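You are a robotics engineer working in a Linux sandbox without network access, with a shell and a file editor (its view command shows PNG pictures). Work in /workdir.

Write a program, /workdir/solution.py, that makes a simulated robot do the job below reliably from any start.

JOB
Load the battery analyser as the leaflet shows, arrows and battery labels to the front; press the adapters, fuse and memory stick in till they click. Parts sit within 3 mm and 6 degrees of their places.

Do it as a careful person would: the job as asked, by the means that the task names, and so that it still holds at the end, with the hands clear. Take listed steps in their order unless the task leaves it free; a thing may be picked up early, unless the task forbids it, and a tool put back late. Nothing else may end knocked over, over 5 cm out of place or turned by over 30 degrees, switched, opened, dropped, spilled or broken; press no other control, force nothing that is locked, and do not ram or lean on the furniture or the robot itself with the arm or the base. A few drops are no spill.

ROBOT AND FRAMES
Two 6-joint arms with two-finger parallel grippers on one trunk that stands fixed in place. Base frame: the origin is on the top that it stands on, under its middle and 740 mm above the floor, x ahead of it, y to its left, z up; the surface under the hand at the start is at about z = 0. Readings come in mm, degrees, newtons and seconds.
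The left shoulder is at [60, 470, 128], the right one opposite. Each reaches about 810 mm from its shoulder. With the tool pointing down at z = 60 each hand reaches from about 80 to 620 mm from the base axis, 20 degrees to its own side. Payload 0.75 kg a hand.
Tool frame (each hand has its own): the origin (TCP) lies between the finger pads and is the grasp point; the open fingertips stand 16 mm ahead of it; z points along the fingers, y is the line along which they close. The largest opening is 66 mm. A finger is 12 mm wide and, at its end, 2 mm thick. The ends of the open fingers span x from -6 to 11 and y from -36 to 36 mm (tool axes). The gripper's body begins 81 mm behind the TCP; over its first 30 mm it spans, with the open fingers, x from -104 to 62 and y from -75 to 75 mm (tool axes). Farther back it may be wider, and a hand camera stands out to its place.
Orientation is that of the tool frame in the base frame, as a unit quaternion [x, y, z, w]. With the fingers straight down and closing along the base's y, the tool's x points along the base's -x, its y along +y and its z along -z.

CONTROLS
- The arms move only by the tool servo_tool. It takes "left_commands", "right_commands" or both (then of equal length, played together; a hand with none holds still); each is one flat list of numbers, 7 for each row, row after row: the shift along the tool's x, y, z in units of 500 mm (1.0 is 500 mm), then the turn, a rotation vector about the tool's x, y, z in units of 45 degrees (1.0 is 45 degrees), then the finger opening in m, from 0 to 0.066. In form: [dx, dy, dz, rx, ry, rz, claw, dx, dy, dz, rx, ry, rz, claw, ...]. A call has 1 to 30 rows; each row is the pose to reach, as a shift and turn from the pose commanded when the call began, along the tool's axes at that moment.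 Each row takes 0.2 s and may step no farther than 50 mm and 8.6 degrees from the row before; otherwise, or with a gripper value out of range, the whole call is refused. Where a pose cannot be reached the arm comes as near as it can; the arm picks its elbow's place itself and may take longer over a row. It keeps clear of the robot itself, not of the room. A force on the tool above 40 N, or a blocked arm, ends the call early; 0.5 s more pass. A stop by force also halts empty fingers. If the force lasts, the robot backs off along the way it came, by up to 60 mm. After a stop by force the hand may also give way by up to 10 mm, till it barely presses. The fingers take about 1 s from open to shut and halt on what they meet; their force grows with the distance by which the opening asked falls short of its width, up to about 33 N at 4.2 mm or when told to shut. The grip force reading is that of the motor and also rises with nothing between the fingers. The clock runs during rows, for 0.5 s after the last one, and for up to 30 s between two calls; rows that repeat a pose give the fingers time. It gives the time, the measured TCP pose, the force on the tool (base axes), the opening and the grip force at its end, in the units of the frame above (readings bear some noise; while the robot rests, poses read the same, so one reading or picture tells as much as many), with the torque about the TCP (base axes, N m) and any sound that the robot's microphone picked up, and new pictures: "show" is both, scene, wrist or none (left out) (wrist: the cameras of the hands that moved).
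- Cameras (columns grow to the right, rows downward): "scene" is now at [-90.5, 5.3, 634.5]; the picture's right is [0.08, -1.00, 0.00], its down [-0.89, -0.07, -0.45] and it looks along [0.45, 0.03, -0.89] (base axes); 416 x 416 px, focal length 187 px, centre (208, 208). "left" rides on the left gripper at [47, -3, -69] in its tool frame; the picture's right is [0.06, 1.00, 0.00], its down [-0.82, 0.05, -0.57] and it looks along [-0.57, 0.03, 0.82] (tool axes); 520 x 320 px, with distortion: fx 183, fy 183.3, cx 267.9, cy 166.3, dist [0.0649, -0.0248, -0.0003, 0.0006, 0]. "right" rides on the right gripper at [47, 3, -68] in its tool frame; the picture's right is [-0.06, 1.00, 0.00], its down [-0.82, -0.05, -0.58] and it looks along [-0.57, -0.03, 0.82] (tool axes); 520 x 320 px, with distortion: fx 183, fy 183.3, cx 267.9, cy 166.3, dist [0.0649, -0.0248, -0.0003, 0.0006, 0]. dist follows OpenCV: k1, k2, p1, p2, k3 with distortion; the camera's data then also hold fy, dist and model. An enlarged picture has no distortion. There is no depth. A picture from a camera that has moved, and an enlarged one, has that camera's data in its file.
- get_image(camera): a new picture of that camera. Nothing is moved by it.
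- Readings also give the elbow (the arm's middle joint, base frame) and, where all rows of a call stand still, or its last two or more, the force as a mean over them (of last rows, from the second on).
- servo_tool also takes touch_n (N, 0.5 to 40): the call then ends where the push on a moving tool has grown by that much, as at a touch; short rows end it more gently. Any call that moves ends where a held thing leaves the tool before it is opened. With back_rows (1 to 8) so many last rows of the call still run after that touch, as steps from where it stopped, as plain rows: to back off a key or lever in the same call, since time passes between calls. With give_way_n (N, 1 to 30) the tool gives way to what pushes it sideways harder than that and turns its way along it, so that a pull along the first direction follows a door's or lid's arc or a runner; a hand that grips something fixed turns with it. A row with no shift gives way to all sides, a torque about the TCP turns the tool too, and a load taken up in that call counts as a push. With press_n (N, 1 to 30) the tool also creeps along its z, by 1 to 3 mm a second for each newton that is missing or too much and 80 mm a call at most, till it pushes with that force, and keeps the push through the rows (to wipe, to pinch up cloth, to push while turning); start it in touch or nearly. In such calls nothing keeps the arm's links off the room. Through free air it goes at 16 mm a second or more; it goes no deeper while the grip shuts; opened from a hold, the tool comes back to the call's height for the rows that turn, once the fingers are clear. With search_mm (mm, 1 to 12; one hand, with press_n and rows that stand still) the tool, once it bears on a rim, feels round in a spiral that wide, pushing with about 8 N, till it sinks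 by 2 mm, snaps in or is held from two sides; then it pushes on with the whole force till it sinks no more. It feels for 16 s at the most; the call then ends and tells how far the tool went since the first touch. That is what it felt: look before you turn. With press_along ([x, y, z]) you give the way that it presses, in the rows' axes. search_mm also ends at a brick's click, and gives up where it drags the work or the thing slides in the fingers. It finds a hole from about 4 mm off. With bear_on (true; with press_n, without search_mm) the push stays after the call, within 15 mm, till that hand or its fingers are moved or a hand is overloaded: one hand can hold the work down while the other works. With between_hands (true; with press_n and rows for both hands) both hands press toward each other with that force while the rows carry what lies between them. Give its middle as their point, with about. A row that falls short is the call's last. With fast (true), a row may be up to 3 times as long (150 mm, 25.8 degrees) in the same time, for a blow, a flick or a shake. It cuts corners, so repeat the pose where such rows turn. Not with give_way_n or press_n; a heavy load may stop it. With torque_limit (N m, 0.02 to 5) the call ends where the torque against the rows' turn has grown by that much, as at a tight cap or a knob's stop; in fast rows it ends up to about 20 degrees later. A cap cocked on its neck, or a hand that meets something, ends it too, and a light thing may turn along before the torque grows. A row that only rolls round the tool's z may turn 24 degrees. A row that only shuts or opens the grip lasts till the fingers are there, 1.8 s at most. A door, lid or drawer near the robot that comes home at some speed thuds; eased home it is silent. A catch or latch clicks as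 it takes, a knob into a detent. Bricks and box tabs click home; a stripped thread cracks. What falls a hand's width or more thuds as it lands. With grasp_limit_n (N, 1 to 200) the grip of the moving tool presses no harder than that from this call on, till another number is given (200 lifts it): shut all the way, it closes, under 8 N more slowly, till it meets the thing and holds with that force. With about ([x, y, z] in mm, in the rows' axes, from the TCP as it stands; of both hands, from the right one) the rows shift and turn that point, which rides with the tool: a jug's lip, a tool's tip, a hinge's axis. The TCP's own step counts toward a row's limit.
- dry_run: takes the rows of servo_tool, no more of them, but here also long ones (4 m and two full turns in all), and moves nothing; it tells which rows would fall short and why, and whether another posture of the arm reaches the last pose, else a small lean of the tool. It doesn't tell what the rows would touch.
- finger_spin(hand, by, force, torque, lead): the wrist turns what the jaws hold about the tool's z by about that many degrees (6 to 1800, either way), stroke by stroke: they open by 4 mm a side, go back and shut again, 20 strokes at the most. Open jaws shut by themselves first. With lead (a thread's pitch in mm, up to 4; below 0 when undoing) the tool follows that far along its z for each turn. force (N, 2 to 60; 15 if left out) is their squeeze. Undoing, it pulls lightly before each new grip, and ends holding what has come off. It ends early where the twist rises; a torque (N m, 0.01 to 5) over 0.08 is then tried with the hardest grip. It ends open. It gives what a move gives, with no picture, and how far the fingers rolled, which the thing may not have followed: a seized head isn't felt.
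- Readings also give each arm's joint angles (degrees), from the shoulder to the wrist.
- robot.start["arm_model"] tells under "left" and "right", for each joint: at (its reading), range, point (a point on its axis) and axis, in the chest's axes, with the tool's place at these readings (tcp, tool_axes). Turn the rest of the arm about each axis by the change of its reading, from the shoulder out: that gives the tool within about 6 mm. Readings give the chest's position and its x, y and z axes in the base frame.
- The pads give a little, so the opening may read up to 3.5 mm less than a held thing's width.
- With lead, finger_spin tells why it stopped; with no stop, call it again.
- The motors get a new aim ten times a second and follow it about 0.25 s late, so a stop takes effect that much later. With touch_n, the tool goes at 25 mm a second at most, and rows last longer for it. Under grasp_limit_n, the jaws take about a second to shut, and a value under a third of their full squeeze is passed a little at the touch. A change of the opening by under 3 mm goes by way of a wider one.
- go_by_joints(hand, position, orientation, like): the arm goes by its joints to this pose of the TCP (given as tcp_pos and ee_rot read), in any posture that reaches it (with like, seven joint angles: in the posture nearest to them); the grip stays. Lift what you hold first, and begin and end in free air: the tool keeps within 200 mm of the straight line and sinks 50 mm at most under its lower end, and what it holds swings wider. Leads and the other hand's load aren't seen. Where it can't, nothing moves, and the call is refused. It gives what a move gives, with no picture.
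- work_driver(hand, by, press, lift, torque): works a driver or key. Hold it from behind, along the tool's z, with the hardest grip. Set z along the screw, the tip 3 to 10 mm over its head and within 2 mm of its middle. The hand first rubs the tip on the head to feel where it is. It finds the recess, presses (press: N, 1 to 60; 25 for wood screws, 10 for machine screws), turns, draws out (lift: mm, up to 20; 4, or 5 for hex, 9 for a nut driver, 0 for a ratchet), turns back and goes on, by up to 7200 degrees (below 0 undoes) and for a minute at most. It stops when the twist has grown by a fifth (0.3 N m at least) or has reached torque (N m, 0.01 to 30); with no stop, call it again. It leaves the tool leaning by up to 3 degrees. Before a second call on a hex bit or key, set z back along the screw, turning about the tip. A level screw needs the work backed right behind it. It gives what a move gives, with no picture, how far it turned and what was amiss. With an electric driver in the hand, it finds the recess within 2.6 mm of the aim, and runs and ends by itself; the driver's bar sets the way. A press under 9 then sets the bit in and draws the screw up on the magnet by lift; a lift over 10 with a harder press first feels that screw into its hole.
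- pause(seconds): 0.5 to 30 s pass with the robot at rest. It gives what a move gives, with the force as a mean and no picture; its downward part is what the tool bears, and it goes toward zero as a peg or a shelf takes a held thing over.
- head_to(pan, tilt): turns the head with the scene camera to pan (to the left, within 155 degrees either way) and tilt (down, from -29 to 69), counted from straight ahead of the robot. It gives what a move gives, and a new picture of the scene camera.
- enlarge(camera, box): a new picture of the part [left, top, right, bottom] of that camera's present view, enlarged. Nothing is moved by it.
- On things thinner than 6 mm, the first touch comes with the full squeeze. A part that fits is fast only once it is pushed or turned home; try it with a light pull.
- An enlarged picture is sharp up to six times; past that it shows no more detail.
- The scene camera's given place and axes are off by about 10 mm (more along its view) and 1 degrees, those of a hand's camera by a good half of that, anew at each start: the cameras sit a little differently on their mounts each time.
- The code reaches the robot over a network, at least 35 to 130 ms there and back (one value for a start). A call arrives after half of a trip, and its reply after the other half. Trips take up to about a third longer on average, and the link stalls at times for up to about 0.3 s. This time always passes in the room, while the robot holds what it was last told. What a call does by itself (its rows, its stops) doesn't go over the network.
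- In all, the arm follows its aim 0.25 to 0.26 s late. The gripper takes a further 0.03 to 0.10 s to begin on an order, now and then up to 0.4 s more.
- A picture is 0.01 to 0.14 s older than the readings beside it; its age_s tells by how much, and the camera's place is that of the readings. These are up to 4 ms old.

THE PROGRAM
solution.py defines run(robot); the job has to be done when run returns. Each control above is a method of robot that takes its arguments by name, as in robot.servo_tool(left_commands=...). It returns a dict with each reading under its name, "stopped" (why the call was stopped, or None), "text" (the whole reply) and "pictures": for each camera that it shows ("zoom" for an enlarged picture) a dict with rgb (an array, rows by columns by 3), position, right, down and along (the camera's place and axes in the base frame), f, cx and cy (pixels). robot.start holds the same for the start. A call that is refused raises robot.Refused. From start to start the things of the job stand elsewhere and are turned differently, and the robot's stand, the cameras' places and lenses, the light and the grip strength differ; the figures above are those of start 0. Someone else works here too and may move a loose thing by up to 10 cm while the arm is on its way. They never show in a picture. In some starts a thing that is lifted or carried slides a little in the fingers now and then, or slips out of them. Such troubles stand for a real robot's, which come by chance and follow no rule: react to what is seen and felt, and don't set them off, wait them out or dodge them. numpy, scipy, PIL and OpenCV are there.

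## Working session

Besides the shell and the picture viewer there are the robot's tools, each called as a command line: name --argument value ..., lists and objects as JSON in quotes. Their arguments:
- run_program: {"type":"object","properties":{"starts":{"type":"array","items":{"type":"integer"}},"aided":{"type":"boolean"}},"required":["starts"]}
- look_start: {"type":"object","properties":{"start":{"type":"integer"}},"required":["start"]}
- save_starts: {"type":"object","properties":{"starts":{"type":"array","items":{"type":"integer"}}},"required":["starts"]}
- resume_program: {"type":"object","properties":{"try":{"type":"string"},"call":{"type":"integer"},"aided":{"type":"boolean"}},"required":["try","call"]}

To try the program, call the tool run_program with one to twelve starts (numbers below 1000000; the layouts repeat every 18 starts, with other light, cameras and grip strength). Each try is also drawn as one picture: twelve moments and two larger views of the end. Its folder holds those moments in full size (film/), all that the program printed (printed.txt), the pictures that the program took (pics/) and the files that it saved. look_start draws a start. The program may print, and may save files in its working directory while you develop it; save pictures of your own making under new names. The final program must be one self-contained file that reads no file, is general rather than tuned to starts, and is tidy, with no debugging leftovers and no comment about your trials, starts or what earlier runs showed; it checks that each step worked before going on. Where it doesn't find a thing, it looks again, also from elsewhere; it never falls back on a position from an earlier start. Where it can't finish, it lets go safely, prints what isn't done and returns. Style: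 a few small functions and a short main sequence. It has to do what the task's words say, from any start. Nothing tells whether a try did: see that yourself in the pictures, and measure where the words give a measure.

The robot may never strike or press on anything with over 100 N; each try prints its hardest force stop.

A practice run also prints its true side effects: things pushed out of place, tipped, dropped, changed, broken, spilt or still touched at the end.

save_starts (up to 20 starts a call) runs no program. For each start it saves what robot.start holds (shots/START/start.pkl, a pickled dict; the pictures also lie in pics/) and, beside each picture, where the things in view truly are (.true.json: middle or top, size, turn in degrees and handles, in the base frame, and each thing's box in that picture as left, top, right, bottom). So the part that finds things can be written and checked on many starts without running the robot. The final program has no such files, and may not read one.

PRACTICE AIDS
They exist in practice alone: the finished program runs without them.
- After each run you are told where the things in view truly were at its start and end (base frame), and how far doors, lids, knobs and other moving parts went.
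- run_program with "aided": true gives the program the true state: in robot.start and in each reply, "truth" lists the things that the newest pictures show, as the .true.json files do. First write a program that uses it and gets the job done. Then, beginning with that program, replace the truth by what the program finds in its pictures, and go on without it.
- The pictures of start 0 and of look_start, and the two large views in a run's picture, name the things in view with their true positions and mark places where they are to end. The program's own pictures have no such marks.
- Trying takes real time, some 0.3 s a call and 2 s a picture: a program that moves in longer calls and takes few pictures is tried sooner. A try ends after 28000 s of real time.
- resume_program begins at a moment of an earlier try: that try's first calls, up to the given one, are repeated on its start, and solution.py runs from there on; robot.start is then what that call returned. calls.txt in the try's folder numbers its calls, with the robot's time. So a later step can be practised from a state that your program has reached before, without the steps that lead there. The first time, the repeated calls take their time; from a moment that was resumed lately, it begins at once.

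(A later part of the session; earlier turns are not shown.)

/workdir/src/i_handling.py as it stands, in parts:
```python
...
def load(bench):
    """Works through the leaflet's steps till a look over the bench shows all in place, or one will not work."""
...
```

```bash
cd /workdir && cat src/f_bench.py src/g_locate.py
```

```text
# ---------------------------------------------------------------- the bench and its cameras

class Bench:
    """The robot's arms and head, and where everything is believed to be."""

    def __init__(self, robot):
        self.robot = robot
        self.parts = leaflet_steps()
        self.arms = [Arm(robot, side) for side in SHOULDERS]
        self.analyser = pose()    # where it stands on its board
        self.fixtures = join(ANALYSER, HOLDERS)
        self.furniture = box(300, 0, 600, 800, 0, 150).solids     # a bound on all, till the analyser is found
        self.scene = None         # the pose of the scene camera
        self.first_view = None    # the table as it was before anything was moved

    def carrier(self):
        """The arm that holds a part, if one does."""
        return next((arm for arm in self.arms if arm.held), None)

    def next_part(self):
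        return self.carrier().held if self.carrier() else next((part for part in self.parts if not part.done), None)

    def stand(self):
        """The solids of the robot's own pole and feet."""
        base = np.mean([arm.model[:3] - SHOULDERS[arm.side] for arm in self.arms], 0)
        return STAND.solids @ pose(-base)

    def things(self, but=None):
        """The solids of the parts that stand somewhere."""
        return np.concatenate([NOTHING] + [part.shape.solids @ inv(part.pose) for part in self.parts
                                           if part.pose is not None and part is not but])

    def obstacles(self, but=None):
        return np.concatenate([self.fixtures.solids, GROUND, self.furniture, self.stand(), self.things(but)])

    def screens(self, but=None):
        """All that may hide something from a camera, save the fixtures; so does the shadow between shut fingers."""
        solids = [self.things(but)]
        for arm in self.arms:
            jaws = fingers(arm.width - 6 if arm.held else arm.width)
            solids.append(np.concatenate([jaws.solids, PALM.solids[:3]]) @ inv(arm.tool))
            if arm.held not in (None, but):
                solids.append(arm.held.shape.solids @ inv(arm.tool @ arm.grip))
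        return np.concatenate(solids)

    def zoom(self, view, camera, points, tile):
        """A view's part that shows the points, pieced together from enlarged tiles of that size."""
        pixels, tile = np.clip(view.project(np.reshape(points, (-1, 3))), 0, view.size - 1), np.array(tile)
        size = np.minimum(np.ptp(pixels, axis=0) // tile + 1, view.size // tile).astype(int) * tile
        corner = np.clip((pixels.min(0) + pixels.max(0) - size) / 2, 0, view.size - size).astype(int)
        lefts, tops = (range(corner[i], corner[i] + size[i], tile[i]) for i in (0, 1))
        rows = [[self.enlarged(view, camera, u, v, *tile.tolist()) for u in lefts] for v in tops]
        whole = np.vstack([np.hstack([picture["rgb"] for picture in row]) for row in rows])
        return View({**rows[0][0], "rgb": whole}, view.camera, view.grey)

    def enlarged(self, view, camera, u, v, width, height):
        """An enlarged picture, brought to the brightness of the view."""
        picture = self.robot.enlarge(camera=camera, box=[u, v, u + width, v + height])["pictures"]["zoom"]
        gain = view.image[v:v + height, u:u + width].mean() / max(picture["rgb"].mean(), 1)
        return {**picture, "rgb": picture["rgb"] * gain}

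    def look_down(self, points, tile):
        """The scene camera's enlarged view of the points; it follows the analyser, should that have crept."""
        view, screens = View(self.robot.get_image(camera="scene")["pictures"]["scene"], self.scene), self.screens()
        view.balance(np.concatenate([self.fixtures.solids, screens]))
        view = self.zoom(view, "scene", points, (tile, tile))
        sigma = [1.5, 1.5, 0.01, 0.01, 0.01, 0.3]
        found = fit([view], join(self.fixtures, BOARD), pose(), pose(), sigma, screens, reaches=(3, 2, 2))
        if found.quality > 0.7:
            self.scene = view.camera = inv(found.pose) @ view.camera
        return view

    def look(self, arm):
        """A picture of a hand's camera; where it shows the analyser, the arm's model is set right by it."""
        view, tool, screens = arm.picture(), arm.tool, self.screens()
        adapters = [moved(part.pose, part.shape) for part in self.parts[:len(BAYS)] if part.done]
        landmarks = join(self.fixtures, BOARD, *adapters)
        rough, sigma = pose(), np.array([4, 4, 4, 1.5, 1.5, 1.5])
        if len(arm.fixes) < 3:
            sigma = np.array([25, 25, 25, 6, 6, 6])
            rough = search([view], landmarks, rough, pose(view.eye), sigma, screens, slides(56, 4, 10, 2.5), 2.5).pose
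        swings = grid([0], [0], [0], span(3, 0.75), span(3, 0.75), [0])
        found = search([view], landmarks, rough, view.camera, sigma, screens, swings, 2.0)
        if found.quality > 0.6:
            found = fit([view], landmarks, found.pose, tool, sigma, screens, reaches=(2,))
            view.camera = inv(found.pose) @ view.camera
            arm.learn(inv(found.pose) @ tool, found.info - np.diag(1 / sigma ** 2))
        view.balance(np.concatenate([self.fixtures.solids, self.screens()]))
        arm.grey = view.grey
        return view


def find_analyser(bench, pan):
    """Places the scene camera, and roughly the arms, in the world frame; says whether that worked."""
    picture = bench.robot.head_to(pan=pan, tilt=55)["pictures"]["scene"]
    view, middle = View(picture, read_camera(picture)), pose((300, 0, 0))
    sigma = np.array([150, 150, 15, 1.5, 1.5, 4])
    wide = bench.zoom(view, "scene", middle[:3, 3], (200, 200))
    found = search([wide], bench.fixtures, middle, middle, sigma, NOTHING, slides(170, 5), 2.0)
    views = [bench.zoom(view, "scene", apply(found.pose, (0, y, 40)), (100, 100)) for y in (40, -220)]
    found = fit(views, join(bench.fixtures, BOARD), found.pose, found.pose, sigma, NOTHING)
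    if found.quality < 0.5:
        return False
    base = -found.pose[:3, 3] * [1, 1, 0]
    bench.scene = view.camera = inv(found.pose) @ view.camera
    for arm in bench.arms:
        arm.model = arm.guess = arm.guess + np.r_[base, np.zeros(6)]
    behind, sigma = pose(160 * X), [40, 50, 0.1, 0.1, 0.1, 5]
    leaflet = search([view], LEAFLET, behind, behind, sigma, bench.fixtures.solids, slides(72, 4), 1.2)
    bench.furniture = join(moved(leaflet.pose, LEAFLET), WALLS).solids
    return True


def follow_analyser(bench, view):
    """Should the analyser have been pushed across its board, moves its sockets and what is in them along."""
    sigma = np.array([50, 50, 0.01, 0.01, 0.01, 10])
    found = search([view], ANALYSER, bench.analyser, bench.analyser, sigma, bench.screens(), slides(100, 5, 6, 3), 4.0)
    if found.quality > 0.6 and distance(found.pose, bench.analyser, 150) > 1.5:
        shove = found.pose @ inv(bench.analyser)
        for part in bench.parts:
            part.pose = shove @ part.pose if part.done else part.pose
            part.goals = [goal._replace(pose=shove @ goal.pose) for goal in part.goals]
        bench.analyser, bench.fixtures = found.pose, join(moved(found.pose, ANALYSER), HOLDERS)


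def find_camera_mount(bench, arm, roll):
    """Measures where a hand's camera sits, from the fingers in its picture; says whether that worked."""
    arm.go(arm.tool @ turn(Z, roll))
    view = arm.picture()
    view.camera = arm.mount
    views = [view, bench.zoom(view, arm.side, -12 * Z, (247, 152))]
    shape, sigma = fingers(arm.width), np.array([8, 8, 8, 0.6, 0.6, 0.6])
    shifts = grid(span(24, 2), span(24, 2), span(27, 3), [0], [0], [0])
    found = search([view], shape, pose(), PINCH, sigma, NOTHING, shifts, 2.0)
    found = fit(views, shape, pose(), PINCH, sigma, NOTHING, twist(inv(PINCH) @ found.pose @ PINCH))
    if found.quality > 0.75:
        arm.mount = inv(found.pose) @ arm.mount
    return found.quality > 0.75


def calibrate(bench, arm):
    """Looks at the analyser from a few poses, to learn how the arm is off."""
    side = np.sign(SHOULDERS[arm.side][1])
    for y, z, lean, roll in ((110, 180, 15, 70), (170, 210, 0, 0), (170, 180, 10, -70), (100, 200, 30, -90)) * 2:
        tool = pose((-40, side * y, z)) @ turn(X, -side * lean) @ turn(Z, side * roll) @ DOWN
        if len(arm.fixes) < 4 and joint_room(arm.solve(tool)) > 0:
            with suppress(Setback):
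                travel(bench, arm, tool)
                bench.look(arm)
    if len(arm.fixes) < 2:
        raise Setback(f"the {arm.side} camera does not make out the analyser")
    park(bench, arm)


def get_ready(bench):
    """Clears the view, finds the analyser and measures the arms against it."""
    for arm in bench.arms:
        park(bench, arm)
        if not any(find_camera_mount(bench, arm, roll) for roll in (0, 30, -60, 30)):
            raise Setback(f"the {arm.side} fingers are not made out")
    if not any(find_analyser(bench, pan) for pan in (0, 10, -10)):
        raise Setback("the analyser is not found")
    for arm in bench.arms:
        calibrate(bench, arm)


# ---------------------------------------------------------------- finding the parts

FACES = [pose(), turn(X, 180), turn(X, 90), turn(X, -90), turn(Y, 90), turn(Y, -90)]
TILTS = grid(span(3, 3), span(3, 3), [0], span(12, 6), span(12, 6), [0])
ASKEW = grid(span(6, 3), span(15, 3), [0], [0], span(8, 8), [0])
LOOSE = np.array([20, 20, 3, 6, 6, 10])      # the doubt in the rough pose of a loose part
STANDING = np.array([3, 3, 1.5, 3, 3, 4])    # the doubt in the pose of a part that was seen before
LEVEL = np.array([3, 3, 1.5, 0.8, 0.8, 4])
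SEATED = np.array([1.2, 1.2, 1, 1.5, 1.5, 1.5])
ADRIFT = np.array([6, 6, 8, 1.5, 1.5, 4])    # the same, should the camera not be where it is believed to be
SEEN, SURE = 0.42, 0.68                      # the qualities from which a part counts as made out, and beyond doubt


def resting_poses(part, view, spot, solids):
    """The poses in which the part would rest on a level surface with its middle in line with this spot."""
    ray, levels, poses = spot - view.eye, np.arange(ADAPTER_TOP, -1, -2), []
    for face in FACES:
        height = np.abs(face[2, :3]) @ part.size / 2
        middles = view.eye + np.outer((levels + height - view.eye[2]) / ray[2], ray)
        under, over = (clearance(middles[:, None] + (gap - height) * Z, solids) for gap in (-0.7, 1.3))
        for middle in middles[(under < 0) & (over > 0) | (levels == 0) & ~((under < 0) & (over > 0)).any()]:
            poses += list(pose(middle) @ turn(Z, np.arange(0, 360, 15)) @ face @ inv(part.middle))
    return poses


def striking_spots(view, part, before, screens):
    """Where on the table the part's colour stands out most, from a view taken before or from its surroundings."""
    now, coarse = view.colours(TABLE), TABLE[1::3, 1::3]
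    shown = np.float32(view.shows(coarse.reshape(-1, 3), screens)).reshape(coarse.shape[:2])
    shown = cv2.resize(cv2.erode(shown, np.ones((2, 2))), now.shape[1::-1])
    if before:
        change = np.abs(now - before.colours(TABLE)).max(-1)
    else:
        change = np.abs(now - np.median(now[shown >= shown.max()], axis=0)).max(-1)
        on_board = (np.abs(TABLE[..., :2]) < [128, 378]).all(-1)
        change = np.where(on_board, np.minimum(change, np.abs(now - 1).max(-1)), change)
    cues = np.clip(change / 0.2 - 0.5, 0, 1), likeness(now, part.colour, 0.7, 0.45) ** 2
    scores = np.prod([cv2.GaussianBlur(cue * shown, (0, 0), np.median(part.size) / 9) for cue in cues], 0)
    peaks = (scores == cv2.dilate(scores, np.ones((11, 11)))) & (scores > 0.015)
    return TABLE[peaks][np.argsort(-scores[peaks])][:6]


def sighting_of(bench, part, views):
    return Sighting(part, views, np.concatenate([bench.fixtures.solids, bench.furniture[:1], bench.screens(but=part)]))


def turned_over(part, T):
    return T @ part.middle @ turn(np.eye(3), 180) @ inv(part.middle)


def at_rest(sighting, found):
    """The fit with one face level, unless the part clearly leans."""
    axes = found.pose[:3, :3].T
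    tilt = np.degrees(np.cross(max([*axes, *-axes], key=Z.dot), Z))
    level = about(pose((found.pose @ sighting.part.middle)[:3, 3]), np.r_[0, 0, 0, tilt]) @ found.pose
    return found if norm(tilt) > 8 else unless(sighting.refine(level, LEVEL), found, 1.15)


def identify(bench, sighting, spot):
    """The best fit of a part near a spot, whichever way it lies."""
    part, view, solids = sighting.part, sighting.views[0], bench.obstacles(but=sighting.part)
    found = sighting.best(resting_poses(part, view, spot, solids), LOOSE, slides(0.5, 0.1) * np.median(part.size))
    found = max(found, sighting.best([found.pose], LOOSE, TILTS), key=evidence)
    found = max(found, *(sighting.refine(T, LOOSE) for T in turned_over(part, found.pose)), key=evidence)
    shifts = np.outer(span(15, 0.5), unit((found.pose @ part.middle)[:3, 3] - view.eye))
    gaps = clearance(apply(found.pose, part.shape.skin[::3, :3]) + shifts[:, None], solids)
    touching = pose(shifts[(np.abs(gaps) + 0.1 * norm(shifts, axis=1)).argmin()]) @ found.pose
    return at_rest(sighting, sighting.refine(touching, STANDING))


def recognise(bench, part, view, before=None):
    """Looks for a part anywhere in a view, and sets its pose if it is there."""
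    fixtures = NOTHING if before else bench.fixtures.solids
    screens = np.concatenate([bench.furniture, bench.stand(), bench.screens(but=part), fixtures])
    sighting, fits = sighting_of(bench, part, [view]), []
    for spot in striking_spots(view, part, before, screens):
        fits.append(identify(bench, sighting, spot))
        if fits[-1].quality > SURE:
            break
    fits = [found for found in fits if found.quality > SEEN]
    if fits:
        part.pose, part.loose = max(fits, key=evidence).pose, True


def confirm(bench, part, view):
    """Checks that the part is where it is believed to be, or else in its holder; if not, it counts as lost."""
    def shows(T):
        found = sighting_of(bench, part, [view]).refine(T, STANDING)
        return found.quality > SEEN and distance(found.pose, T) < 5

    if part.pose is None or not shows(part.pose):
        part.pose, part.loose = part.holder.pose if part.holder and shows(part.holder.pose) else None, False


def find_in_socket(bench, part, view):
    """Looks for a part that stands askew in or on one of its sockets."""
    sockets = [each.pose for each in (part.goals[0], part.holder) if each]
    rocks = [pose(Z * lift) @ turn(X, angle) for lift in (3, 13) for angle in span(50, 10)]
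    guesses = [T @ part.middle @ rock @ inv(part.middle) for T in sockets for rock in rocks]
    found = sighting_of(bench, part, [view]).best(guesses, LOOSE / [5, 5, 1, 1, 1, 2], ASKEW)
    if found.quality > SEEN:
        part.pose, part.loose = found.pose, True


def survey(bench):
    """Takes the arms out of the way, checks each part where it should be, and looks for those that are not."""
    for arm in bench.arms:
        draw_back(bench, arm)
        park(bench, arm)
    view = bench.look_down(TABLE[::20, ::20], 104)
    follow_analyser(bench, view)
    parts = [part for part in bench.parts if all(arm.held is not part for arm in bench.arms)]
    for part in parts:
        confirm(bench, part, view)
        if part.pose is None and bench.first_view:
            find_in_socket(bench, part, view)
    for before, part in itertools.product([bench.first_view, None] if bench.first_view else [None], parts):
        if part.pose is None:
            recognise(bench, part, view, before)
    bench.first_view = bench.first_view or view


def sweep(bench, part):
    """Looks for a part with the hands' cameras, where the scene camera cannot see."""
    for arm in bench.arms:
        side = np.sign(SHOULDERS[arm.side][1])
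        for x, y in ((40, 110), (90, 330), (-150, 130), (-90, 480), (-330, 200)):
            tool = pose((x, side * y, 170)) @ turn(X, -side * 25 * (y < 120)) @ turn(Z, -side * 90) @ DOWN
            if joint_room(arm.solve(tool)) > 0:
                with suppress(Setback):
                    travel(bench, arm, tool)
                    recognise(bench, part, bench.look(arm))
            if part.pose is not None:
                return
        park(bench, arm)
    raise Setback("it is not found")
```

```bash
cd /workdir && cat src/h_plan.py dev/dbg.py; ls runs | tail -20
```

```text
# ---------------------------------------------------------------- planning

Move = namedtuple("Move", "arm grasp width seat")


def travel(bench, arm, tool):
    """Goes to a tool pose by the joints, in the lowest arc that keeps well clear of everything."""
    start, joints, obstacles = arm.joints, arm.solve(tool), bench.obstacles()
    points = np.vstack([gripper_points(opening)[::3] for opening in (arm.width, max(arm.width, arm.opening))])
    if arm.held:
        points = np.vstack([points, apply(arm.grip, arm.held.shape.skin[::7, :3])])
    shares, best = np.linspace(0, 1, 61)[:, None], None
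    for arc in (0, 3, 6, 10, 15, 22, 30):
        dense = start + (joints - start) * (3 - 2 * shares) * shares ** 2
        dense[:, 1] -= arc * np.sin(np.pi * shares[:, 0]) ** 0.8
        tools = arm.tool_at(dense)
        way = np.r_[0, np.cumsum(distance(tools[:-1], tools[1:], 240))]
        marks = np.linspace(0, way[-1], int(way[-1] / 24) + 2)
        path = np.stack([np.interp(marks, way, angles) for angles in dense.T], 1)
        gaps = np.array([leeway(T, points, obstacles) for T in arm.tool_at(path)])
        wanted = np.minimum(30, np.minimum(gaps[0] + 0.2 * marks, gaps[-1] + 0.2 * (way[-1] - marks)))
        lack = (wanted - gaps).max()
        if best is None or lack < best[0]:
            best = lack, gaps[1:].min() - min(gaps[0], 0), path
        if lack < 3:
            break
    if best[1] < -5.5:
        raise Setback(f"the {arm.side} arm finds no free way")
    arm.follow(best[2][1:])
    if way[-1] > 100:
        arm.trim = np.zeros(6)


def park(bench, arm):
    tool = pose(arm.guess[:3] + [270, -np.sign(SHOULDERS[arm.side][1]) * 50, 150]) @ DOWN
    if distance(arm.tool, tool) > 25:
        travel(bench, arm, tool)


def grasps(part):
    """Tool poses in the part's frame, and the widths that they close on."""
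    choices = grid((0, 1), span(180, 5)[1:], (0, 180), (0, -20, 20) if part.size[1] > 55 else (0,))
    wide, lean, flip, aside = choices[choices[:, 0] * choices[:, 3] == 0].T
    height = np.where(np.abs(lean) <= 135, part.size[2] - min(10, 0.29 * part.size[2] + 1.5), part.size[2] / 2 + 4)
    off_table = wide * max(0, 7.5 - part.size[0] / 2) * np.clip(2 * np.sin(np.radians(lean)), -1, 1)
    leaning = pose(np.c_[off_table, aside, height], np.where(wide[:, None], Y, X) * lean[:, None])
    return leaning @ turn(Z, flip + 90 * (1 - wide)) @ DOWN @ inv(PINCH), part.size[wide.astype(int)]


def jaw_gap(width):
    return min(width + 14, OPEN)


def reach_costs(arm, tools):
    """How awkward it is to take or leave a part at these tool poses; those that were tried in vain cost more."""
    costs = np.full(len(tools), np.inf)
    lean = np.degrees(np.arccos(np.clip(-tools[:, 2, 2], -1, 1)))
    fair = lean < 62
    if fair.any():
        room = joint_room(arm.solve(np.stack([tools[fair], tools[fair] @ BACK_OFF, LIFT @ tools[fair]]))).min(0)
        tries = sum(np.exp(-(distance(tools[fair], tool, 60) / 20) ** 2) for tool in arm.tried)
        costs[fair] = (lean[fair] / 30) ** 2 + np.where(room > 0, 3 * np.exp(-np.abs(room) / 8), np.inf)
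        costs[fair] += 2.5 * np.maximum(tries - 1, 0)
    return costs


def crowding(bench, arm, tool, points, obstacles):
    """The cost of how near the open gripper comes to things, at a grasp and on its ways there and back."""
    ways = [tool @ pose(-back * Z) for back in (0, 15, 30, 45)] + [pose(up * Z) @ tool for up in (15, 35)]
    gap = min(leeway(T, points, obstacles) for T in ways)
    if gap < -5.5 or leeway(tool, points, bench.stand()) < 80 and not arm.may_reach(tool):
        return np.inf
    return 0.5 * np.exp(-gap / 2) + 2 * max(-gap, 0)


def blindness(bench, part, seat, grasp):
    """The cost of the hand hiding a part from the scene camera just over a socket; it counts for slender parts."""
    over = pose(Z * (seat.depth + 10)) @ seat.pose
    share = hidden(apply(over, part.shape.skin[::9, :3]), bench.scene[:3, 3], PALM.solids @ inv(over @ grasp)).mean()
    return 0.4 * share * part.size[2] / part.size[0] if seat.depth else 0


def spare_seats(bench, part):
    """Where a part may be set down to be taken anew: in its holder, or on free and level spots."""
    spots = TABLE[5::10, 5:155:10].reshape(-1, 3).copy()
    outside = (np.abs(spots[:, :2]) - [120, 370]).max(1)
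    spots[outside > 0, 2] = 0
    solids = np.concatenate([bench.fixtures.solids, bench.furniture, bench.stand(), bench.things(but=part)])
    room = clearance(spots[:, None] + 20 * Z, solids)
    scores = np.where((room > 55) & (np.abs(outside) > 42), np.minimum(room, 100) - 0.2 * norm(spots, axis=1), -np.inf)
    seats = [part.holder._replace(pose=part.holder.pose @ turn(Z, yaw)) for yaw in (0, 180) if part.holder]
    for spot, face in itertools.product(spots[best_apart(scores, spots, 150, 6)], FACES):
        height = np.abs(face[2, :3]) @ part.size
        if height < 4 * part.size.min():
            poses = pose(spot + Z * height / 2) @ turn(Z, np.arange(0, 360, 30)) @ face @ inv(part.middle)
            seats += [Seat(T) for T in poses]
    return seats


def first_move(bench, part, seats, tolls):
    """The cost and the first move of the cheapest way from where the part is, by the seats, to one without toll."""
    (tools, widths), carrier = grasps(part), bench.carrier()
    if carrier:
        tools, widths = np.concatenate([inv(carrier.grip)[None], tools]), np.r_[carrier.width + 1, widths]
    aside = np.abs((tools @ PINCH)[:, 1, 3])
    flaws = 0.5 * (widths > part.size[0] + 5) + aside / 30
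    points = {width: gripper_points(jaw_gap(width)) for width in set(widths)}
    obstacles = bench.obstacles(but=part)
    places = [pose() if carrier else part.pose] + [each.pose for each in seats]
    costs = np.array([np.concatenate([reach_costs(arm, T @ tools) + flaws for arm in bench.arms]) for T in places])
    costs[1:] *= [[1 + each.clicks] for each in seats]
    costs[1:] += np.outer([each.depth > 0 for each in seats], np.tile((aside / 6) ** 2, 2))
    tolls, checked = np.r_[np.inf, tolls], set()
    if carrier:
        in_hand = bench.arms.index(carrier) * len(tools)
        costs[0], costs[0, in_hand], checked = np.inf, 0, {(0, in_hand)}
    while True:
        rest = [np.where(tolls == 0, 0, np.inf)]
        for _ in range(3):
            onward = (costs + rest[-1][:, None]).min(0)
            rest.append(np.minimum(rest[-1], (costs + onward).min(1) + tolls))
        total, here, steps = (costs[0] + costs + rest[-1][:, None]).min(), 0, []
        if np.isinf(total):
            return total, None
        while not steps or tolls[here] > 0:
            there, choice = np.unravel_index((costs[here] + costs + rest.pop()[:, None]).argmin(), costs.shape)
            steps += [(here, choice), (there, choice)]
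            here = there
        if checked.issuperset(steps):
            there, (side, g) = steps[1][0], divmod(steps[1][1], len(tools))
            return total, Move(bench.arms[side], tools[g], widths[g], seats[there - 1])
        for place, choice in set(steps) - checked:
            side, g = divmod(choice, len(tools))
            tool = places[place] @ tools[g]
            costs[place, choice] += crowding(bench, bench.arms[side], tool, points[widths[g]], obstacles)
            costs[place, choice] += blindness(bench, part, seats[place - 1], tools[g]) if place else 0
        checked.update(steps)


def plan(bench, part, goals):
    """The next move: straight to one of the goals if that is easy, else perhaps by way of a spare seat."""
    cost, move = first_move(bench, part, goals, [0] * len(goals))
    if cost > 7:
        spare = spare_seats(bench, part)
        tolls = [0] * len(goals) + [2.5 if each.depth else 3.5 for each in spare]
        cost, move = first_move(bench, part, goals + spare, tolls)
    if move is None:
        raise Setback("no grasp leads to its place")
    return move


# ================= debugging wrappers (never part of the final program)
import pickle, time, traceback
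np.set_printoptions(precision=1, suppress=True, linewidth=200)
LOG, FITS, QUAL, PLAYS, NOTES = [], [], [], [], []
class Spy:
    def __init__(s, robot): s.r = robot; s.start = robot.start; s.Refused = robot.Refused; s.n = 0; s.truth = {}; s.last = None; s.t = 0; s.note(robot.start)
    def note(s, reply):
        s.fresh = {t['name']: t for t in reply.get('truth') or []}; s.truth.update(s.fresh); s.t = reply.get('time_s', s.t)
    def __getattr__(s, name):
        def call(**kw):
            s.n += 1
            try: reply = getattr(s.r, name)(**kw)
            except s.r.Refused as e:
                print('REFUSED', s.n, name, e); raise
            s.note(reply); s.last = reply
            LOG.append((name, kw, {k: v for k, v in reply.items() if k != 'pictures'}))
            if name == 'servo_tool':
                side = 'left' if 'left_commands' in kw else 'right'
                extra = [l for l in reply['text'].split('\n') if not l.startswith(('time_s', 'left', 'right', 'chest', 'head', 'truth', 'stops so far', 'stopped'))]
                opts = {k: v for k, v in kw.items() if 'commands' not in k and k != 'press_along'}
                if opts or extra or reply['stopped']:
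                    print(f'   #{s.n}', side, opts, 'F', reply[side + '_force'], 'w', reply[side + '_grip_width'], (reply['stopped'] or '')[28:100], extra)
            return reply
        return call
def true_pose(spy, name):
    t = spy.truth[name]; a = spy.__dict__.setdefault('origin', spy.truth['battery analyser']['centre'])
    return pose(np.array(t['centre']) - [a[0], a[1], 0], Z * (t['yaw'] + 90))
def tell(part, T):
    if T is None: return 'None'
    s = f'{twist(T @ part.middle)}'
    if part.name in SPY.truth and 'battery analyser' in SPY.truth: s += f" true {twist(true_pose(SPY, part.name))[[0, 1, 2, 5]]} tilt {SPY.truth[part.name]['tilt']}"
    return s
_search = search
def search(views, shape, T, pivot, sigma, others, twists, blur):
    f = _search(views, shape, T, pivot, sigma, others, twists, blur); QUAL.append(f'a{f.quality:.2f}'); return f
_best, _refine, DEPTH = Sighting.best, Sighting.refine, []
def best(self, guesses, sigma, twists, pivot=None):
    DEPTH.append(1); f = _best(self, guesses, sigma, twists, pivot); DEPTH.pop()
    return keep_fit(self, f, 'b', guesses, sigma, twists, pivot)
def refine(self, T, sigma, pivot=None, start=np.zeros(6)):
    f = _refine(self, T, sigma, pivot, start)
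    return f if DEPTH else keep_fit(self, f, '', [T], sigma, None, pivot)
Sighting.refine = refine
def keep_fit(self, f, tag, guesses, sigma, twists, pivot):
    QUAL.append(f'{tag}{f.quality:.2f}/{f.extent:.0f}'.replace('0.', '.'))
    FITS.append(dict(n=SPY.n, part=self.part.name, views=[keep_view(v) for v in self.views], guesses=np.array(guesses), sigma=sigma, pivot=pivot, others=self.others, pose=f.pose, quality=f.quality, extent=f.extent,
                     truth=(true_pose(SPY, self.part.name), SPY.truth[self.part.name]['tilt']) if self.part.name in SPY.truth else None))
    return f
Sighting.best = best
VIEWS = []
def keep_view(v):
    if not hasattr(v, 'index'):
        v.index = len(VIEWS); VIEWS.append(dict(jpg=cv2.imencode('.jpg', v.raw.clip(0, 255).astype('uint8'), [cv2.IMWRITE_JPEG_QUALITY, 95])[1], **{k: getattr(v, k) for k in ('camera', 'grey', 'size', 'focal', 'centre', 'lens')}))
    return v.index
_vinit = View.__init__
def _vi(self, picture, *a): _vinit(self, picture, *a); self.raw = picture['rgb']
View.__init__ = _vi
def wrap(name, after):
    inner = globals()[name]
    def outer(*a, **k):
        QUAL.clear(); out = 'raised'
        try: out = inner(*a, **k)
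        finally: after(out, *a)
        return out
    globals()[name] = outer
def q(): return ' '.join(QUAL)
wrap('look_at', lambda o, b, arm, part, *r: print(f' #{SPY.n} look_at', q(), tell(part, part.pose)))
wrap('look_in_hand', lambda o, b, arm, *r: print(f' #{SPY.n} in_hand', q(), tell(arm.held, arm.tool @ arm.grip), 'w', arm.width))
def _plan(m, b, part, goals):
    if m == 'raised': return
    here = part.pose if part.pose is not None else m.arm.tool @ m.arm.grip
    print(f'#{SPY.n} t={SPY.t:.0f} PLAN', part.name, m.arm.side, 'w', m.width, 'z', (here @ m.grasp)[:3, 2].round(2).tolist(), '->', twist(m.seat.pose), 'z', (m.seat.pose @ m.grasp)[:3, 2].round(2).tolist(), 'q', m.arm.solve(m.seat.pose @ m.grasp).round())
wrap('plan', _plan)
wrap('calibrate', lambda o, b, arm: print(f'#{SPY.n} calibrate', arm.side, q(), arm.model, twist(arm.mount)))
wrap('find_camera_mount', lambda o, b, arm, roll: print(f'#{SPY.n} mount', q(), o))
wrap('find_analyser', lambda o, b, pan: print(f'#{SPY.n} analyser', q(), b.arms[0].guess[:3] - SHOULDERS['left']))
def _survey(o, b):
    print(f'#{SPY.n} t={SPY.t:.0f} survey', q())
    for p in b.parts:
        if not p.done: print('     ', p.name, tell(p, p.pose))
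wrap('survey', _survey)
wrap('follow_analyser', lambda o, b, v: print(f'#{SPY.n} follow', q(), twist(b.analyser)))
_play = Arm.play
def _p(self, path, **o):
    a = (self.side, self.joints.copy(), self.sense.copy(), np.array(path), o); r = _play(self, path, **o); PLAYS.append((SPY.n, *a, self.joints.copy(), r['stopped']))
    if o and self.held: print('      part at', tell(self.held, self.tool @ self.grip))
    return r
Arm.play = _p
_settle = Arm.settle
def _s(self, target, onward, point=PINCH, within=0.6):
    n = SPY.n; _settle(self, target, onward, point, within)
    if within < 0.7: print(f'   settle x{SPY.n - n}', ((self.tool - target) @ point)[:3, 3])
Arm.settle = _s
_binit = Bench.__init__
def _b(self, robot):
    global BENCH; BENCH = self; _binit(self, robot)
Bench.__init__ = _b
SETBACKS = []
def _sb(self, text): SETBACKS.append(f'#{SPY.n} {text}'); Exception.__init__(self, text)
Setback.__init__ = _sb
_run = run
def run(robot):
    global SPY
    SPY = Spy(robot); t0 = time.process_time()
    try: _run(SPY)
    except Exception: traceback.print_exc(file=__import__('sys').stdout)
    finally:
        pickle.dump(dict(log=LOG, fits=FITS, plays=PLAYS, views=VIEWS), open('data.pkl', 'wb'))
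        print(' ' * 3000 + f'\nEND calls {SPY.n} t {SPY.t:.0f} cpu {time.process_time() - t0:.0f} setbacks {SETBACKS} not done {[p.name for p in BENCH.parts if not p.done]}')
025_start45
025_start46
025_start47
025_start48
025_start52
027_start47
028_start37
028_start43
029_start54
029_start55
029_start56
029_start58
029_start61
029_start63
029_start65
029_start67
029_start68
029_start69
029_start70
029_start71
```

```bash
cd /workdir && cat dev/p.sh; grep -n "PLAN black" runs/029_start65/printed.txt; awk '/PLAN black/{f=1} f{print} /PLAN green/{exit}' runs/029_start65/printed.txt | cut -c1-230 | head -90
```

```text
#!/bin/bash
# p.sh RUN FROM TO : the printed lines between two call numbers
awk -v a=$2 -v b=$3 '{ if (match($0,/#[0-9]+/)) n=substr($0,RSTART+1,RLENGTH-1)+0; if (n>=a && n<=b) print }' /workdir/runs/$1/printed.txt | grep -v "^      [a-z]* \(battery\|adapter\|fuse\|stick\) \[" | sed 's/  */ /g; s/\[ /[/g' | cut -c1-${4:-150}
112:#297 t=495 PLAN black battery right w 6.0 z [0.0, 0.42, -0.91] -> [-22.   37.5  72.    0.    0.    0. ] z [0.0, 0.42, -0.91] q [ 70.  32.  64.   9.  59. -23.]
115:#309 t=522 PLAN black battery right w 5.7 z [-0.0, 0.42, -0.91] -> [-22.   37.5  72.    0.    0.    0. ] z [0.0, 0.42, -0.91] q [ 70.  31.  65.   9.  59. -22.]
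142:#387 t=629 PLAN black battery right w 5.7 z [0.0, -0.0, -1.0] -> [-22.   37.5  72.    0.    0.    0. ] z [-0.01, 0.19, -0.98] q [ 71.  44.  39.   3.  84. -19.]
#297 t=495 PLAN black battery right w 6.0 z [0.0, 0.42, -0.91] -> [-22.   37.5  72.    0.    0.    0. ] z [0.0, 0.42, -0.91] q [ 70.  32.  64.   9.  59. -23.]
 #301 look_at a0.80 .76/61 [ -75.  -320.3   40.7   -0.2   -0.2    0.9] true [ -75. -320.   41.    0.] tilt 0
 #305 look_at a0.83 .78/89 .78/89 [ -74.7 -320.5   40.8   -0.3    0.2    0. ] true [ -75. -320.   41.    0.] tilt 0
#309 t=522 PLAN black battery right w 5.7 z [-0.0, 0.42, -0.91] -> [-22.   37.5  72.    0.    0.    0. ] z [0.0, 0.42, -0.91] q [ 70.  31.  65.   9.  59. -22.]
 #317 in_hand a0.84 .77/167 b.82/169 [-21.2  39.2 140.8   0.4  -0.4  -0.1] true [-21.  40. 141.   0.] tilt 0 w 4.7
   settle x7 [-0.6  2.1 -2.2]
 #328 in_hand a0.81 .79/165 b.80/165 [-22.9  39.4 122.7   0.1   0.5  -0.2] true [-23.  40. 123.   0.] tilt 1 w 4.7
   settle x6 [-1.4  0.7 -1.1]
 #338 in_hand a0.82 .74/161 b.74/161 [-23.7  37.6 121.6  -0.1   0.1   0.1] true [-23.  38. 122.   0.] tilt 1 w 4.7
   settle x6 [-0.1  1.3 -0.1]
 #348 in_hand a0.83 .80/164 b.81/163 [-22.   39.3 127.5  -0.3   0.   -0.1] true [-22.  40. 127.   0.] tilt 0 w 4.7
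   settle x6 [ 0.2  0.4 -0.4]
 #358 in_hand a0.81 .82/163 b.82/164 [-21.7  37.8 124.5   0.7  -0.2   0.4] true [-21.  38. 125.   0.] tilt 0 w 4.7
   settle x6 [-0.8  2.8  2.2]
 #368 in_hand a0.82 .84/162 b.85/161 [-22.7  40.5 127.3  -0.3  -0.2  -0.3] true [-22.  41. 127.   0.] tilt 0 w 4.7
   #369 right {'press_n': 5} F [3.2, 8.7, 14.4] w 4.7  []
      part at [-21.7  43.7 120.2   0.9  -0.2  -0.3] true [-21.  44. 121.   0.] tilt 1
   #370 right {'press_n': 9, 'search_mm': 3} F [-1.0, -7.9, 6.0] w 4.7  ['the right tool went since the first touch: [-1.0, -2.1, -6.7]']
      part at [-22.4  42.4 113.4   1.5  -0.7  -2.2] true [-22.  48. 117.  -1.] tilt 16
   #371 right {'press_n': 1} F [-3.4, -10.8, 4.7] w 4.7  []
      part at [-22.6  41.8 113.4   1.2  -0.7  -2.1] true [-22.  48. 117.  -1.] tilt 16
 #375 in_hand a0.72 .29/116 b.69/117 [-22.   47.1 115.7  14.8  -0.9  -2.6] true [-22.  48. 117.  -1.] tilt 16 w 4.7
black battery: it does not go in
#387 follow a0.86 [0. 0. 0. 0. 0. 0.]
#387 t=629 survey a0.86 .69/57 .85/87 .92/84 .85/80 .69/51 .74/39 .82/53 .74/24 .76/17
      black battery None
      green battery [   0.  -320.    34.5    0.     0.     0. ] true [   0. -320.   35.    0.] tilt 0
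      orange battery [ -75.  -235.    38.5    0.     0.     0. ] true [ -75. -235.   39.    0.] tilt 0
      blade fuse [  44.1 -426.7   14.3    0.2    0.  -147.3] true [  45. -428.   14.   31.] tilt 0
      memory stick [  75. -235.   34.    0.    0.    0.] true [  75. -235.   34.    0.] tilt 0
#387 t=629 PLAN black battery right w 5.7 z [0.0, -0.0, -1.0] -> [-22.   37.5  72.    0.    0.    0. ] z [-0.01, 0.19, -0.98] q [ 71.  44.  39.   3.  84. -19.]
 #395 in_hand a0.74 .82/133 b.81/133 [-23.2  36.1 138.7   0.5  -0.4  -0.3] true [-23.  36. 139.   1.] tilt 1 w 4.7
   settle x5 [-0.2  0.1  0.4]
 #404 in_hand a0.77 .78/128 b.78/129 [-22.   37.5 125.9   0.6   0.5   0.4] true [-22.  38. 126.   1.] tilt 1 w 4.7
   #405 right {'press_n': 5} F [6.6, 19.8, 10.5] w 4.7  []
      part at [-21.2  37.5 108.7   1.3   0.2   0.1] true [-21.  38. 108.   1.] tilt 1
   #406 right {'press_n': 1} F [7.2, 20.0, 9.5] w 4.7  []
      part at [-21.2  37.5 108.6   1.3   0.2   0.1] true [-21.  38. 108.   1.] tilt 1
 #410 in_hand a0.73 .59/69 b.59/72 [-21.4  37.6 108.6   0.5   0.7   0.3] true [-21.  38. 108.   1.] tilt 1 w 4.7
 #414 look_at a0.73 .69/74 [-21.8  37.5 105.2  -0.1   0.7   0.5] true [-21.  39. 107.   0.] tilt 3
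#424 t=666 PLAN green battery right w 34.0 z [-0.09, 0.0, -1.0] -> [-22.  -37.5  72.    0.    0.    0. ] z [-0.09, 0.0, -1.0] q [68. 36. 56.  4. 88. 68.]
```

```bash
cd /workdir && dev/p.sh 029_start58 425 470 220; echo ------; dev/p.sh 029_start69 70 150 220
```

```text
#434 t=524 PLAN blade fuse right w 28.8 z [0.49, -0.09, -0.87] -> [75. -320. 8. 0. 0. 0.] z [0.87, 0.0, -0.5] q [73. 4. 161. -99. 57. 162.]
 #437 look_at a0.70 .81/58 b.82/58 .19/64 .19/64 .82/58 .81/58 [-138.1 -257.2 2.1 -121.8 11.3 121.6] true [-137. -257. 5. 169.] tilt 90
 #441 look_at a0.79 .68/58 b.68/58 .61/59 .77/59 [-139.4 -258.5 6. -122.2 12.1 120.6] true [-137. -257. 5. 169.] tilt 90
 #445 right {} F [0.5, -0.9, -0.2] w 28.2 ): the force on the tool passed its limit at 40 N (the readings are from []
#450 t=557 PLAN blade fuse right w 28.6 z [0.5, -0.1, -0.86] -> [75. -320. 8. 0. 0. 0.] z [0.87, 0.0, -0.5] q [72. 5. 161. -100. 56. 162.]
 #457 in_hand a0.77 .79/77 b.89/68 .17/75 .17/75 .79/77 [74.3 -318.9 51.4 0.6 2.7 0.3] true [75. -320. 53. 0.] tilt 1 w 27.6
 settle x5 [-0.3 -0.1 0.1]
 #466 in_hand a0.74 .78/77 b.87/67 [74.2 -319.9 36.8 -0.2 0.3 -0.1] true [75. -320. 38. 0.] tilt 4 w 27.6
 settle x1 [0.2 0.2 -0.2]
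------
#72 t=118 PLAN blue adapter left w 57.7 z [-0.01, 0.08, -1.0] -> [-22. 112.5 60. 0. 0. 0. ] z [0.09, 0.0, -1.0] q [-72. 8. 106. 7. 64. 106.]
 #79 in_hand a0.77 .86/220 b.85/220 .70/133 .70/133 .66/220 [-22.5 112.7 101.6 -0.4 -0.5 -0.1] true [-23. 113. 101. 0.] tilt 0 w 56.7
 settle x5 [-0. -0.3 -0.3]
 #88 in_hand a0.67 .82/216 b.82/216 [-22.2 109.4 91.1 0.8 -1.1 -0.5] true [-22. 112. 87. 0.] tilt 0 w 56.7
 settle x1 [0.1 -0.1 -0.9]
 #93 in_hand a0.64 .90/217 b.90/217 [-23.2 111.7 87.8 0. -0. 0.9] true [-22. 115. 84. 1.] tilt 2 w 56.7
 settle x2 [-0.3 -0.1 0.3]
 #99 in_hand a0.59 .88/216 b.88/216 [-22.2 112.4 88.3 0.2 -0. 0.1] true [-21. 116. 84. 0.] tilt 1 w 56.7
 #100 left {'press_n': 5} F [-0.6, -0.5, 9.0] w 56.7 []
 part at [-21.7 112. 87.7 -0. -0.3 0.3] true [-20. 116. 84. 0.] tilt 1
 #101 left {'press_n': 9, 'search_mm': 3} F [-0.2, 0.3, 0.8] w 56.7 ): it sank and bears again, or is held from two sides; the commanded pos ['the left tool went since the first touch: [-1.9, -2.6, -5.7]']
 part at [-23.6 109.4 81.9 -0.6 -0.4 -0.3] true [-22. 113. 78. 0.] tilt 1
 #102 left {'press_n': 1} F [-0.3, -1.0, 5.8] w 56.7 []
 part at [-23.5 109.4 81.9 -0.6 -0.5 -0.3] true [-22. 113. 78. 0.] tilt 1
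 #106 in_hand a0.64 .93/168 b.93/168 [-22.1 109.6 81.5 -0.2 -2.4 -1.1] true [-22. 113. 78. 0.] tilt 1 w 56.7
blue adapter: it does not go in
#122 follow a0.88 [0. 0. 0. 0. 0. 0.]
#122 t=168 survey a0.88 .83/104 .87/93 .72/119 .68/52 .82/72 .72/44 .84/60 .70/30 .66/19
 blue adapter None
#122 t=168 PLAN blue adapter left w 57.7 z [0.0, -0.05, -1.0] -> [-22. 112.5 60. 0. 0. 0. ] z [0.07, 0.01, -1.0] q [-72. 9. 106. 5. 64. 107.]
 #129 in_hand a0.69 .93/221 b.93/221 .85/128 .85/128 .74/215 [-21.9 113.9 99.8 -0.4 -0.4 0.4] true [-21. 114. 99. 0.] tilt 0 w 56.7
 settle x5 [-0.2 -0.1 -0.6]
 #138 in_hand a0.62 .91/222 b.91/222 [-22. 113.7 87.5 -1. -0.4 -0.3] true [-21. 113. 87. 0.] tilt 0 w 56.7
 settle x3 [-0.2 -0.5 -0.4]
 #145 in_hand a0.57 .87/217 b.87/217 [-22.3 112. 87.6 0.4 -0.4 -0. ] true [-22. 111. 87. 0.] tilt 1 w 56.7
 #146 left {'press_n': 5} F [-1.2, 1.2, 7.9] w 56.7 []
 part at [-22.1 113. 80.4 0.5 -0.4 0.1] true [-22. 112. 80. 0.] tilt 2
 #147 left {'press_n': 10} F [-1.2, 0.2, 11.8] w 56.7 ['heard: snap']
 part at [-22.3 113.1 75.5 0.3 -0.4 0.1] true [-22. 112. 75. 0.] tilt 1
 #148 left {'press_n': 1} F [-3.1, 7.9, 2.3] w 56.7 []
 part at [-22.3 113.1 75.4 0.3 -0.4 0.1] true [-22. 112. 75. 0.] tilt 1
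END calls 569 t 733 cpu 163 setbacks ['#106 it does not go in'] not done []
```

```bash
cd /workdir && cat > /tmp/s1.py <<'E'
import pickle,sys,numpy as np
np.set_printoptions(precision=2,suppress=True,linewidth=220)
d=pickle.load(open(f'/workdir/runs/{sys.argv[1]}/data.pkl','rb'))
lo,hi=int(sys.argv[2]),int(sys.argv[3])
for n,side,j0,sense,path,o,j1,st in d['plays']:
    if lo<=n<=hi:
        print(n,side,len(path),'first',path[0]-j0,'runup',path[-1]-path[0],'err',j1-path[-1], list(o)[:1])
E
python3 /tmp/s1.py 029_start65 309 410
```

```text
309 right 7 first [ 0.   -0.89 -0.72 -0.78  1.43  1.07] runup [ 0.   -3.74 -3.89 -2.99  6.9   4.43] err [ 0.43 -0.15  0.35 -0.11 -0.53  0.57] []
310 right 23 first [ 0.24 -3.11 -0.77 -0.13  0.15  0.34] runup [ 26.52  59.81 -85.47 -14.26  16.62  37.28] err [ 0.09  0.23 -1.12 -0.27  1.08  0.21] []
311 right 3 first [ 0.15  2.32  0.32  0.14 -0.92  0.13] runup [ 0.06  2.21 -0.2  -0.03  0.04  0.09] err [-0.03 -0.59  0.32  0.23 -0.43 -0.08] []
312 right 3 first [-0.06  0.43  0.12  0.03 -0.03 -0.16] runup [-0.06  0.44  0.11  0.02 -0.02 -0.16] err [ 0.    0.73 -0.39 -0.01  0.22  0.03] []
313 right 5 first [ 0.5  -2.23 -0.61 -0.59  0.58  0.57] runup [-0.5  1.5  1.   0.6 -0.8 -0.6] err [-0.09  0.18 -0.47  0.03  0.25 -0.18] []
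318 right 4 first [-0.04  0.01  0.94  0.17 -0.76 -0.2 ] runup [-0.07  0.09  1.78  0.34 -1.47 -0.4 ] err [ 0.11 -0.2   1.02  0.01 -0.84 -0.12] []
319 right 5 first [ 0.39 -1.3  -2.02 -0.61  1.64  0.72] runup [-0.5  1.5  1.   0.6 -0.8 -0.6] err [-0.45 -0.24 -0.16  0.14  0.46 -0.43] []
320 right 5 first [ 0.83 -1.38 -0.92 -0.67  0.46  0.91] runup [-0.5  1.5  1.   0.6 -0.8 -0.6] err [ 0.16 -0.03  0.02  0.08 -0.04  0.22] []
321 right 5 first [ 0.48 -1.43 -0.97 -0.68  0.76  0.55] runup [-0.5  1.5  1.   0.6 -0.8 -0.6] err [ 0.25 -0.39  0.81 -0.23 -0.51  0.11] []
322 right 5 first [ 0.35 -1.15 -1.66 -0.52  1.15  0.52] runup [-0.5  1.5  1.   0.6 -0.8 -0.6] err [ 0.25 -0.11  0.25 -0.14 -0.19  0.22] []
323 right 5 first [ 0.25 -1.38 -1.25 -0.49  0.99  0.42] runup [-0.5  1.5  1.   0.6 -0.8 -0.6] err [-0.44  0.48 -0.83  0.18  0.47 -0.33] []
324 right 5 first [ 0.7  -1.74 -0.41 -0.64  0.57  0.7 ] runup [-0.5  1.5  1.   0.6 -0.8 -0.6] err [ 0.14  0.32 -0.17  0.24 -0.27 -0.06] []
329 right 5 first [ 0.52 -1.92 -0.77 -1.06  0.94  0.5 ] runup [-0.5  1.5  1.   0.6 -0.8 -0.6] err [ 0.18 -0.28  0.13 -0.36  0.23  0.23] []
330 right 5 first [ 0.41 -1.34 -1.07 -0.36  0.69  0.49] runup [-0.5  1.5  1.   0.6 -0.8 -0.6] err [-0.29  0.24 -0.65  0.11  0.41 -0.22] []
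331 right 5 first [ 0.6  -1.56 -0.54 -0.59  0.4   0.65] runup [-0.5  1.5  1.   0.6 -0.8 -0.6] err [ 0.15 -0.18  0.33  0.12 -0.04  0.17] []
332 right 5 first [ 0.47 -1.44 -1.11 -0.66  0.76  0.54] runup [-0.5  1.5  1.   0.6 -0.8 -0.6] err [-0.17  0.01  0.19 -0.1  -0.35 -0.14] []
333 right 5 first [ 0.57 -1.47 -1.18 -0.58  0.99  0.64] runup [-0.5  1.5  1.   0.6 -0.8 -0.6] err [ 0.12  0.02  0.31  0.13 -0.2   0.01] []
334 right 5 first [ 0.48 -1.49 -1.31 -0.65  1.    0.61] runup [-0.5  1.5  1.   0.6 -0.8 -0.6] err [ 0.25 -0.13  0.35 -0.33 -0.44  0.39] []
339 right 5 first [ 0.35 -1.5  -1.62 -0.68  1.34  0.65] runup [-0.5  1.5  1.   0.6 -0.8 -0.6] err [-0.15  0.09 -0.45  0.14  0.39 -0.39] []
340 right 5 first [ 0.58 -1.54 -0.67 -0.67  0.53  0.87] runup [-0.5  1.5  1.   0.6 -0.8 -0.6] err [ 0.15  0.57 -0.58 -0.08  0.39  0.57] []
341 right 5 first [ 0.46 -1.99 -0.42 -0.59  0.41  0.27] runup [-0.5  1.5  1.   0.6 -0.8 -0.6] err [-0.23 -0.24 -0.28  0.15  0.07 -0.64] []
342 right 5 first [ 0.59 -1.44 -0.72 -0.67  0.7   1.  ] runup [-0.5  1.5  1.   0.6 -0.8 -0.6] err [ 0.06 -0.17  0.89  0.   -0.27  0.17] []
343 right 5 first [ 0.52 -1.39 -1.65 -0.64  0.89  0.58] runup [-0.5  1.5  1.   0.6 -0.8 -0.6] err [ 0.02 -0.46  0.13 -0.    0.14 -0.02] []
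344 right 5 first [ 0.5  -1.04 -1.13 -0.62  0.77  0.6 ] runup [-0.5  1.5  1.   0.6 -0.8 -0.6] err [ 0.01  0.52 -0.79  0.06  0.35 -0.05] []
349 right 5 first [ 0.37 -2.19  0.74 -0.3  -0.52  0.1 ] runup [-0.5  1.5  1.   0.6 -0.8 -0.6] err [-0.1  -0.14  0.41 -0.13 -0.33  0.08] []
350 right 5 first [ 0.55 -1.43 -1.29 -0.53  1.01  0.56] runup [-0.5  1.5  1.   0.6 -0.8 -0.6] err [ 0.05 -0.55  0.88  0.11 -0.52 -0.01] []
351 right 5 first [ 0.5  -1.   -1.88 -0.62  1.32  0.59] runup [-0.5  1.5  1.   0.6 -0.8 -0.6] err [ 0.3   0.35 -0.07 -0.22 -0.15  0.17] []
352 right 5 first [ 0.32 -1.62 -1.02 -0.5   0.95  0.51] runup [-0.5  1.5  1.   0.6 -0.8 -0.6] err [-0.38  0.18 -1.03  0.02  0.61  0.05] []
353 right 5 first [ 0.64 -1.68 -0.12 -0.56  0.43  0.53] runup [-0.5  1.5  1.   0.6 -0.8 -0.6] err [ 0.09 -0.12  0.13  0.1   0.25 -0.14] []
354 right 5 first [ 0.51 -1.5  -1.01 -0.63  0.55  0.63] runup [-0.5  1.5  1.   0.6 -0.8 -0.6] err [-0.    0.1  -0.09  0.01 -0.14 -0.05] []
359 right 5 first [ 0.61 -0.98 -2.16 -0.99  2.07  1.45] runup [-0.5  1.5  1.   0.6 -0.8 -0.6] err [ 0.04 -0.49  0.68  0.07 -0.18 -0.08] []
360 right 5 first [ 0.48 -1.13 -1.56 -0.63  0.89  0.64] runup [-0.5  1.5  1.   0.6 -0.8 -0.6] err [-0.27 -0.03  0.3   0.3  -0.34 -0.18] []
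361 right 5 first [ 0.64 -1.42 -1.3  -0.82  1.11  0.71] runup [-0.5  1.5  1.   0.6 -0.8 -0.6] err [ 0.1   0.75 -1.13 -0.28  0.65  0.28] []
362 right 5 first [ 0.51 -2.05 -0.11 -0.52  0.39  0.51] runup [-0.5  1.5  1.   0.6 -0.8 -0.6] err [ 0.03  0.12  0.22  0.12 -0.19 -0.1 ] []
363 right 5 first [ 0.49 -1.62 -1.05 -0.62  0.83  0.61] runup [-0.5  1.5  1.   0.6 -0.8 -0.6] err [-0.05 -0.71  0.84 -0.02 -0.47 -0.09] []
364 right 5 first [ 0.52 -1.03 -1.77 -0.6   1.18  0.65] runup [-0.5  1.5  1.   0.6 -0.8 -0.6] err [ 0.27  0.62 -1.4  -0.28  0.78  0.48] []
369 right 12 first [0. 0. 0. 0. 0. 0.] runup [0. 0. 0. 0. 0. 0.] err [-0.15 -0.08  1.84  0.68 -2.77 -0.66] ['press_n']
370 right 10 first [0. 0. 0. 0. 0. 0.] runup [0. 0. 0. 0. 0. 0.] err [ 0.43 -1.13  3.4  -1.02 -3.36  2.08] ['press_n']
371 right 5 first [0. 0. 0. 0. 0. 0.] runup [0. 0. 0. 0. 0. 0.] err [ 0.06  0.05 -0.15 -0.21  0.32  0.07] ['press_n']
376 right 9 first [ 0.   -0.09 -0.69 -0.07  0.77  0.13] runup [ 0.   -0.25 -5.44 -0.41  5.63  0.93] err [ 0.05  0.19  0.04 -0.28  0.85  0.62] []
377 right 23 first [-1.75 -1.41  1.17 -0.25  0.97  1.02] runup [-39.79 -31.94  26.55  -5.58  21.99  23.28] err [ 0.58  0.29  0.82 -0.38 -0.66  0.38] []
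378 right 8 first [-2.65 -1.95  0.56  0.09  1.81  0.84] runup [-12.86 -10.33   8.58  -1.8    7.11   7.53] err [ 0.23  0.14 -0.63 -0.03  0.54  0.22] []
388 right 23 first [ 2.23  2.44 -2.75  0.16 -0.09 -1.29] runup [ 42.37  46.31 -52.23   3.13  -1.77 -24.39] err [ 0.19 -0.33  0.7  -0.01 -0.3  -0.25] []
389 right 8 first [ 1.65  2.34 -2.96  0.15  0.23 -0.8 ] runup [ 10.77  11.77 -13.28   0.79  -0.45  -6.2 ] err [-0.11  2.31 -4.47  0.27  1.78  0.24] []
390 right 5 first [-0.39 -1.6   5.78 -0.88 -2.49  0.25] runup [ 0.5 -1.5  1.   0.6 -0.8 -0.6] err [-0.36  0.62 -0.64  0.02  0.86 -0.29] []
391 right 5 first [-0.26  1.   -0.48 -0.61  0.06  0.77] runup [ 0.5 -1.5  1.   0.6 -0.8 -0.6] err [ 0.22 -1.04  2.05 -0.23 -1.14  0.08] []
396 right 4 first [-0.06  0.14  0.61  0.1  -0.55 -0.19] runup [-0.13  0.37  1.05  0.21 -1.01 -0.38] err [ 0.   -0.39 -0.02  0.04  0.08 -0.23] []
397 right 5 first [ 0.5   1.89 -0.98 -0.64  0.72  0.83] runup [-0.5 -1.5  1.   0.6 -0.8 -0.6] err [ 0.    0.82 -1.    0.    0.45  0.59] []
398 right 5 first [ 0.5   0.8  -0.12 -0.6   0.47  0.13] runup [-0.5 -1.5  1.   0.6 -0.8 -0.6] err [-0.01  0.14 -0.23 -0.12  0.1  -0.38] []
399 right 5 first [ 0.5   1.36 -0.77 -0.54  0.69  0.74] runup [-0.5 -1.5  1.   0.6 -0.8 -0.6] err [ 0.06 -1.14  2.44  0.07 -1.49  0.01] []
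400 right 5 first [ 0.47  2.4  -3.2  -0.6   2.06  0.65] runup [-0.5 -1.5  1.   0.6 -0.8 -0.6] err [-0.    0.66 -1.23 -0.01  0.86  0.19] []
405 right 12 first [0. 0. 0. 0. 0. 0.] runup [0. 0. 0. 0. 0. 0.] err [-0.09 -2.77  8.61  0.02 -6.61 -0.28] ['press_n']
406 right 5 first [0. 0. 0. 0. 0. 0.] runup [0. 0. 0. 0. 0. 0.] err [ 0.   -0.01  0.03  0.   -0.02 -0.  ] ['press_n']
```

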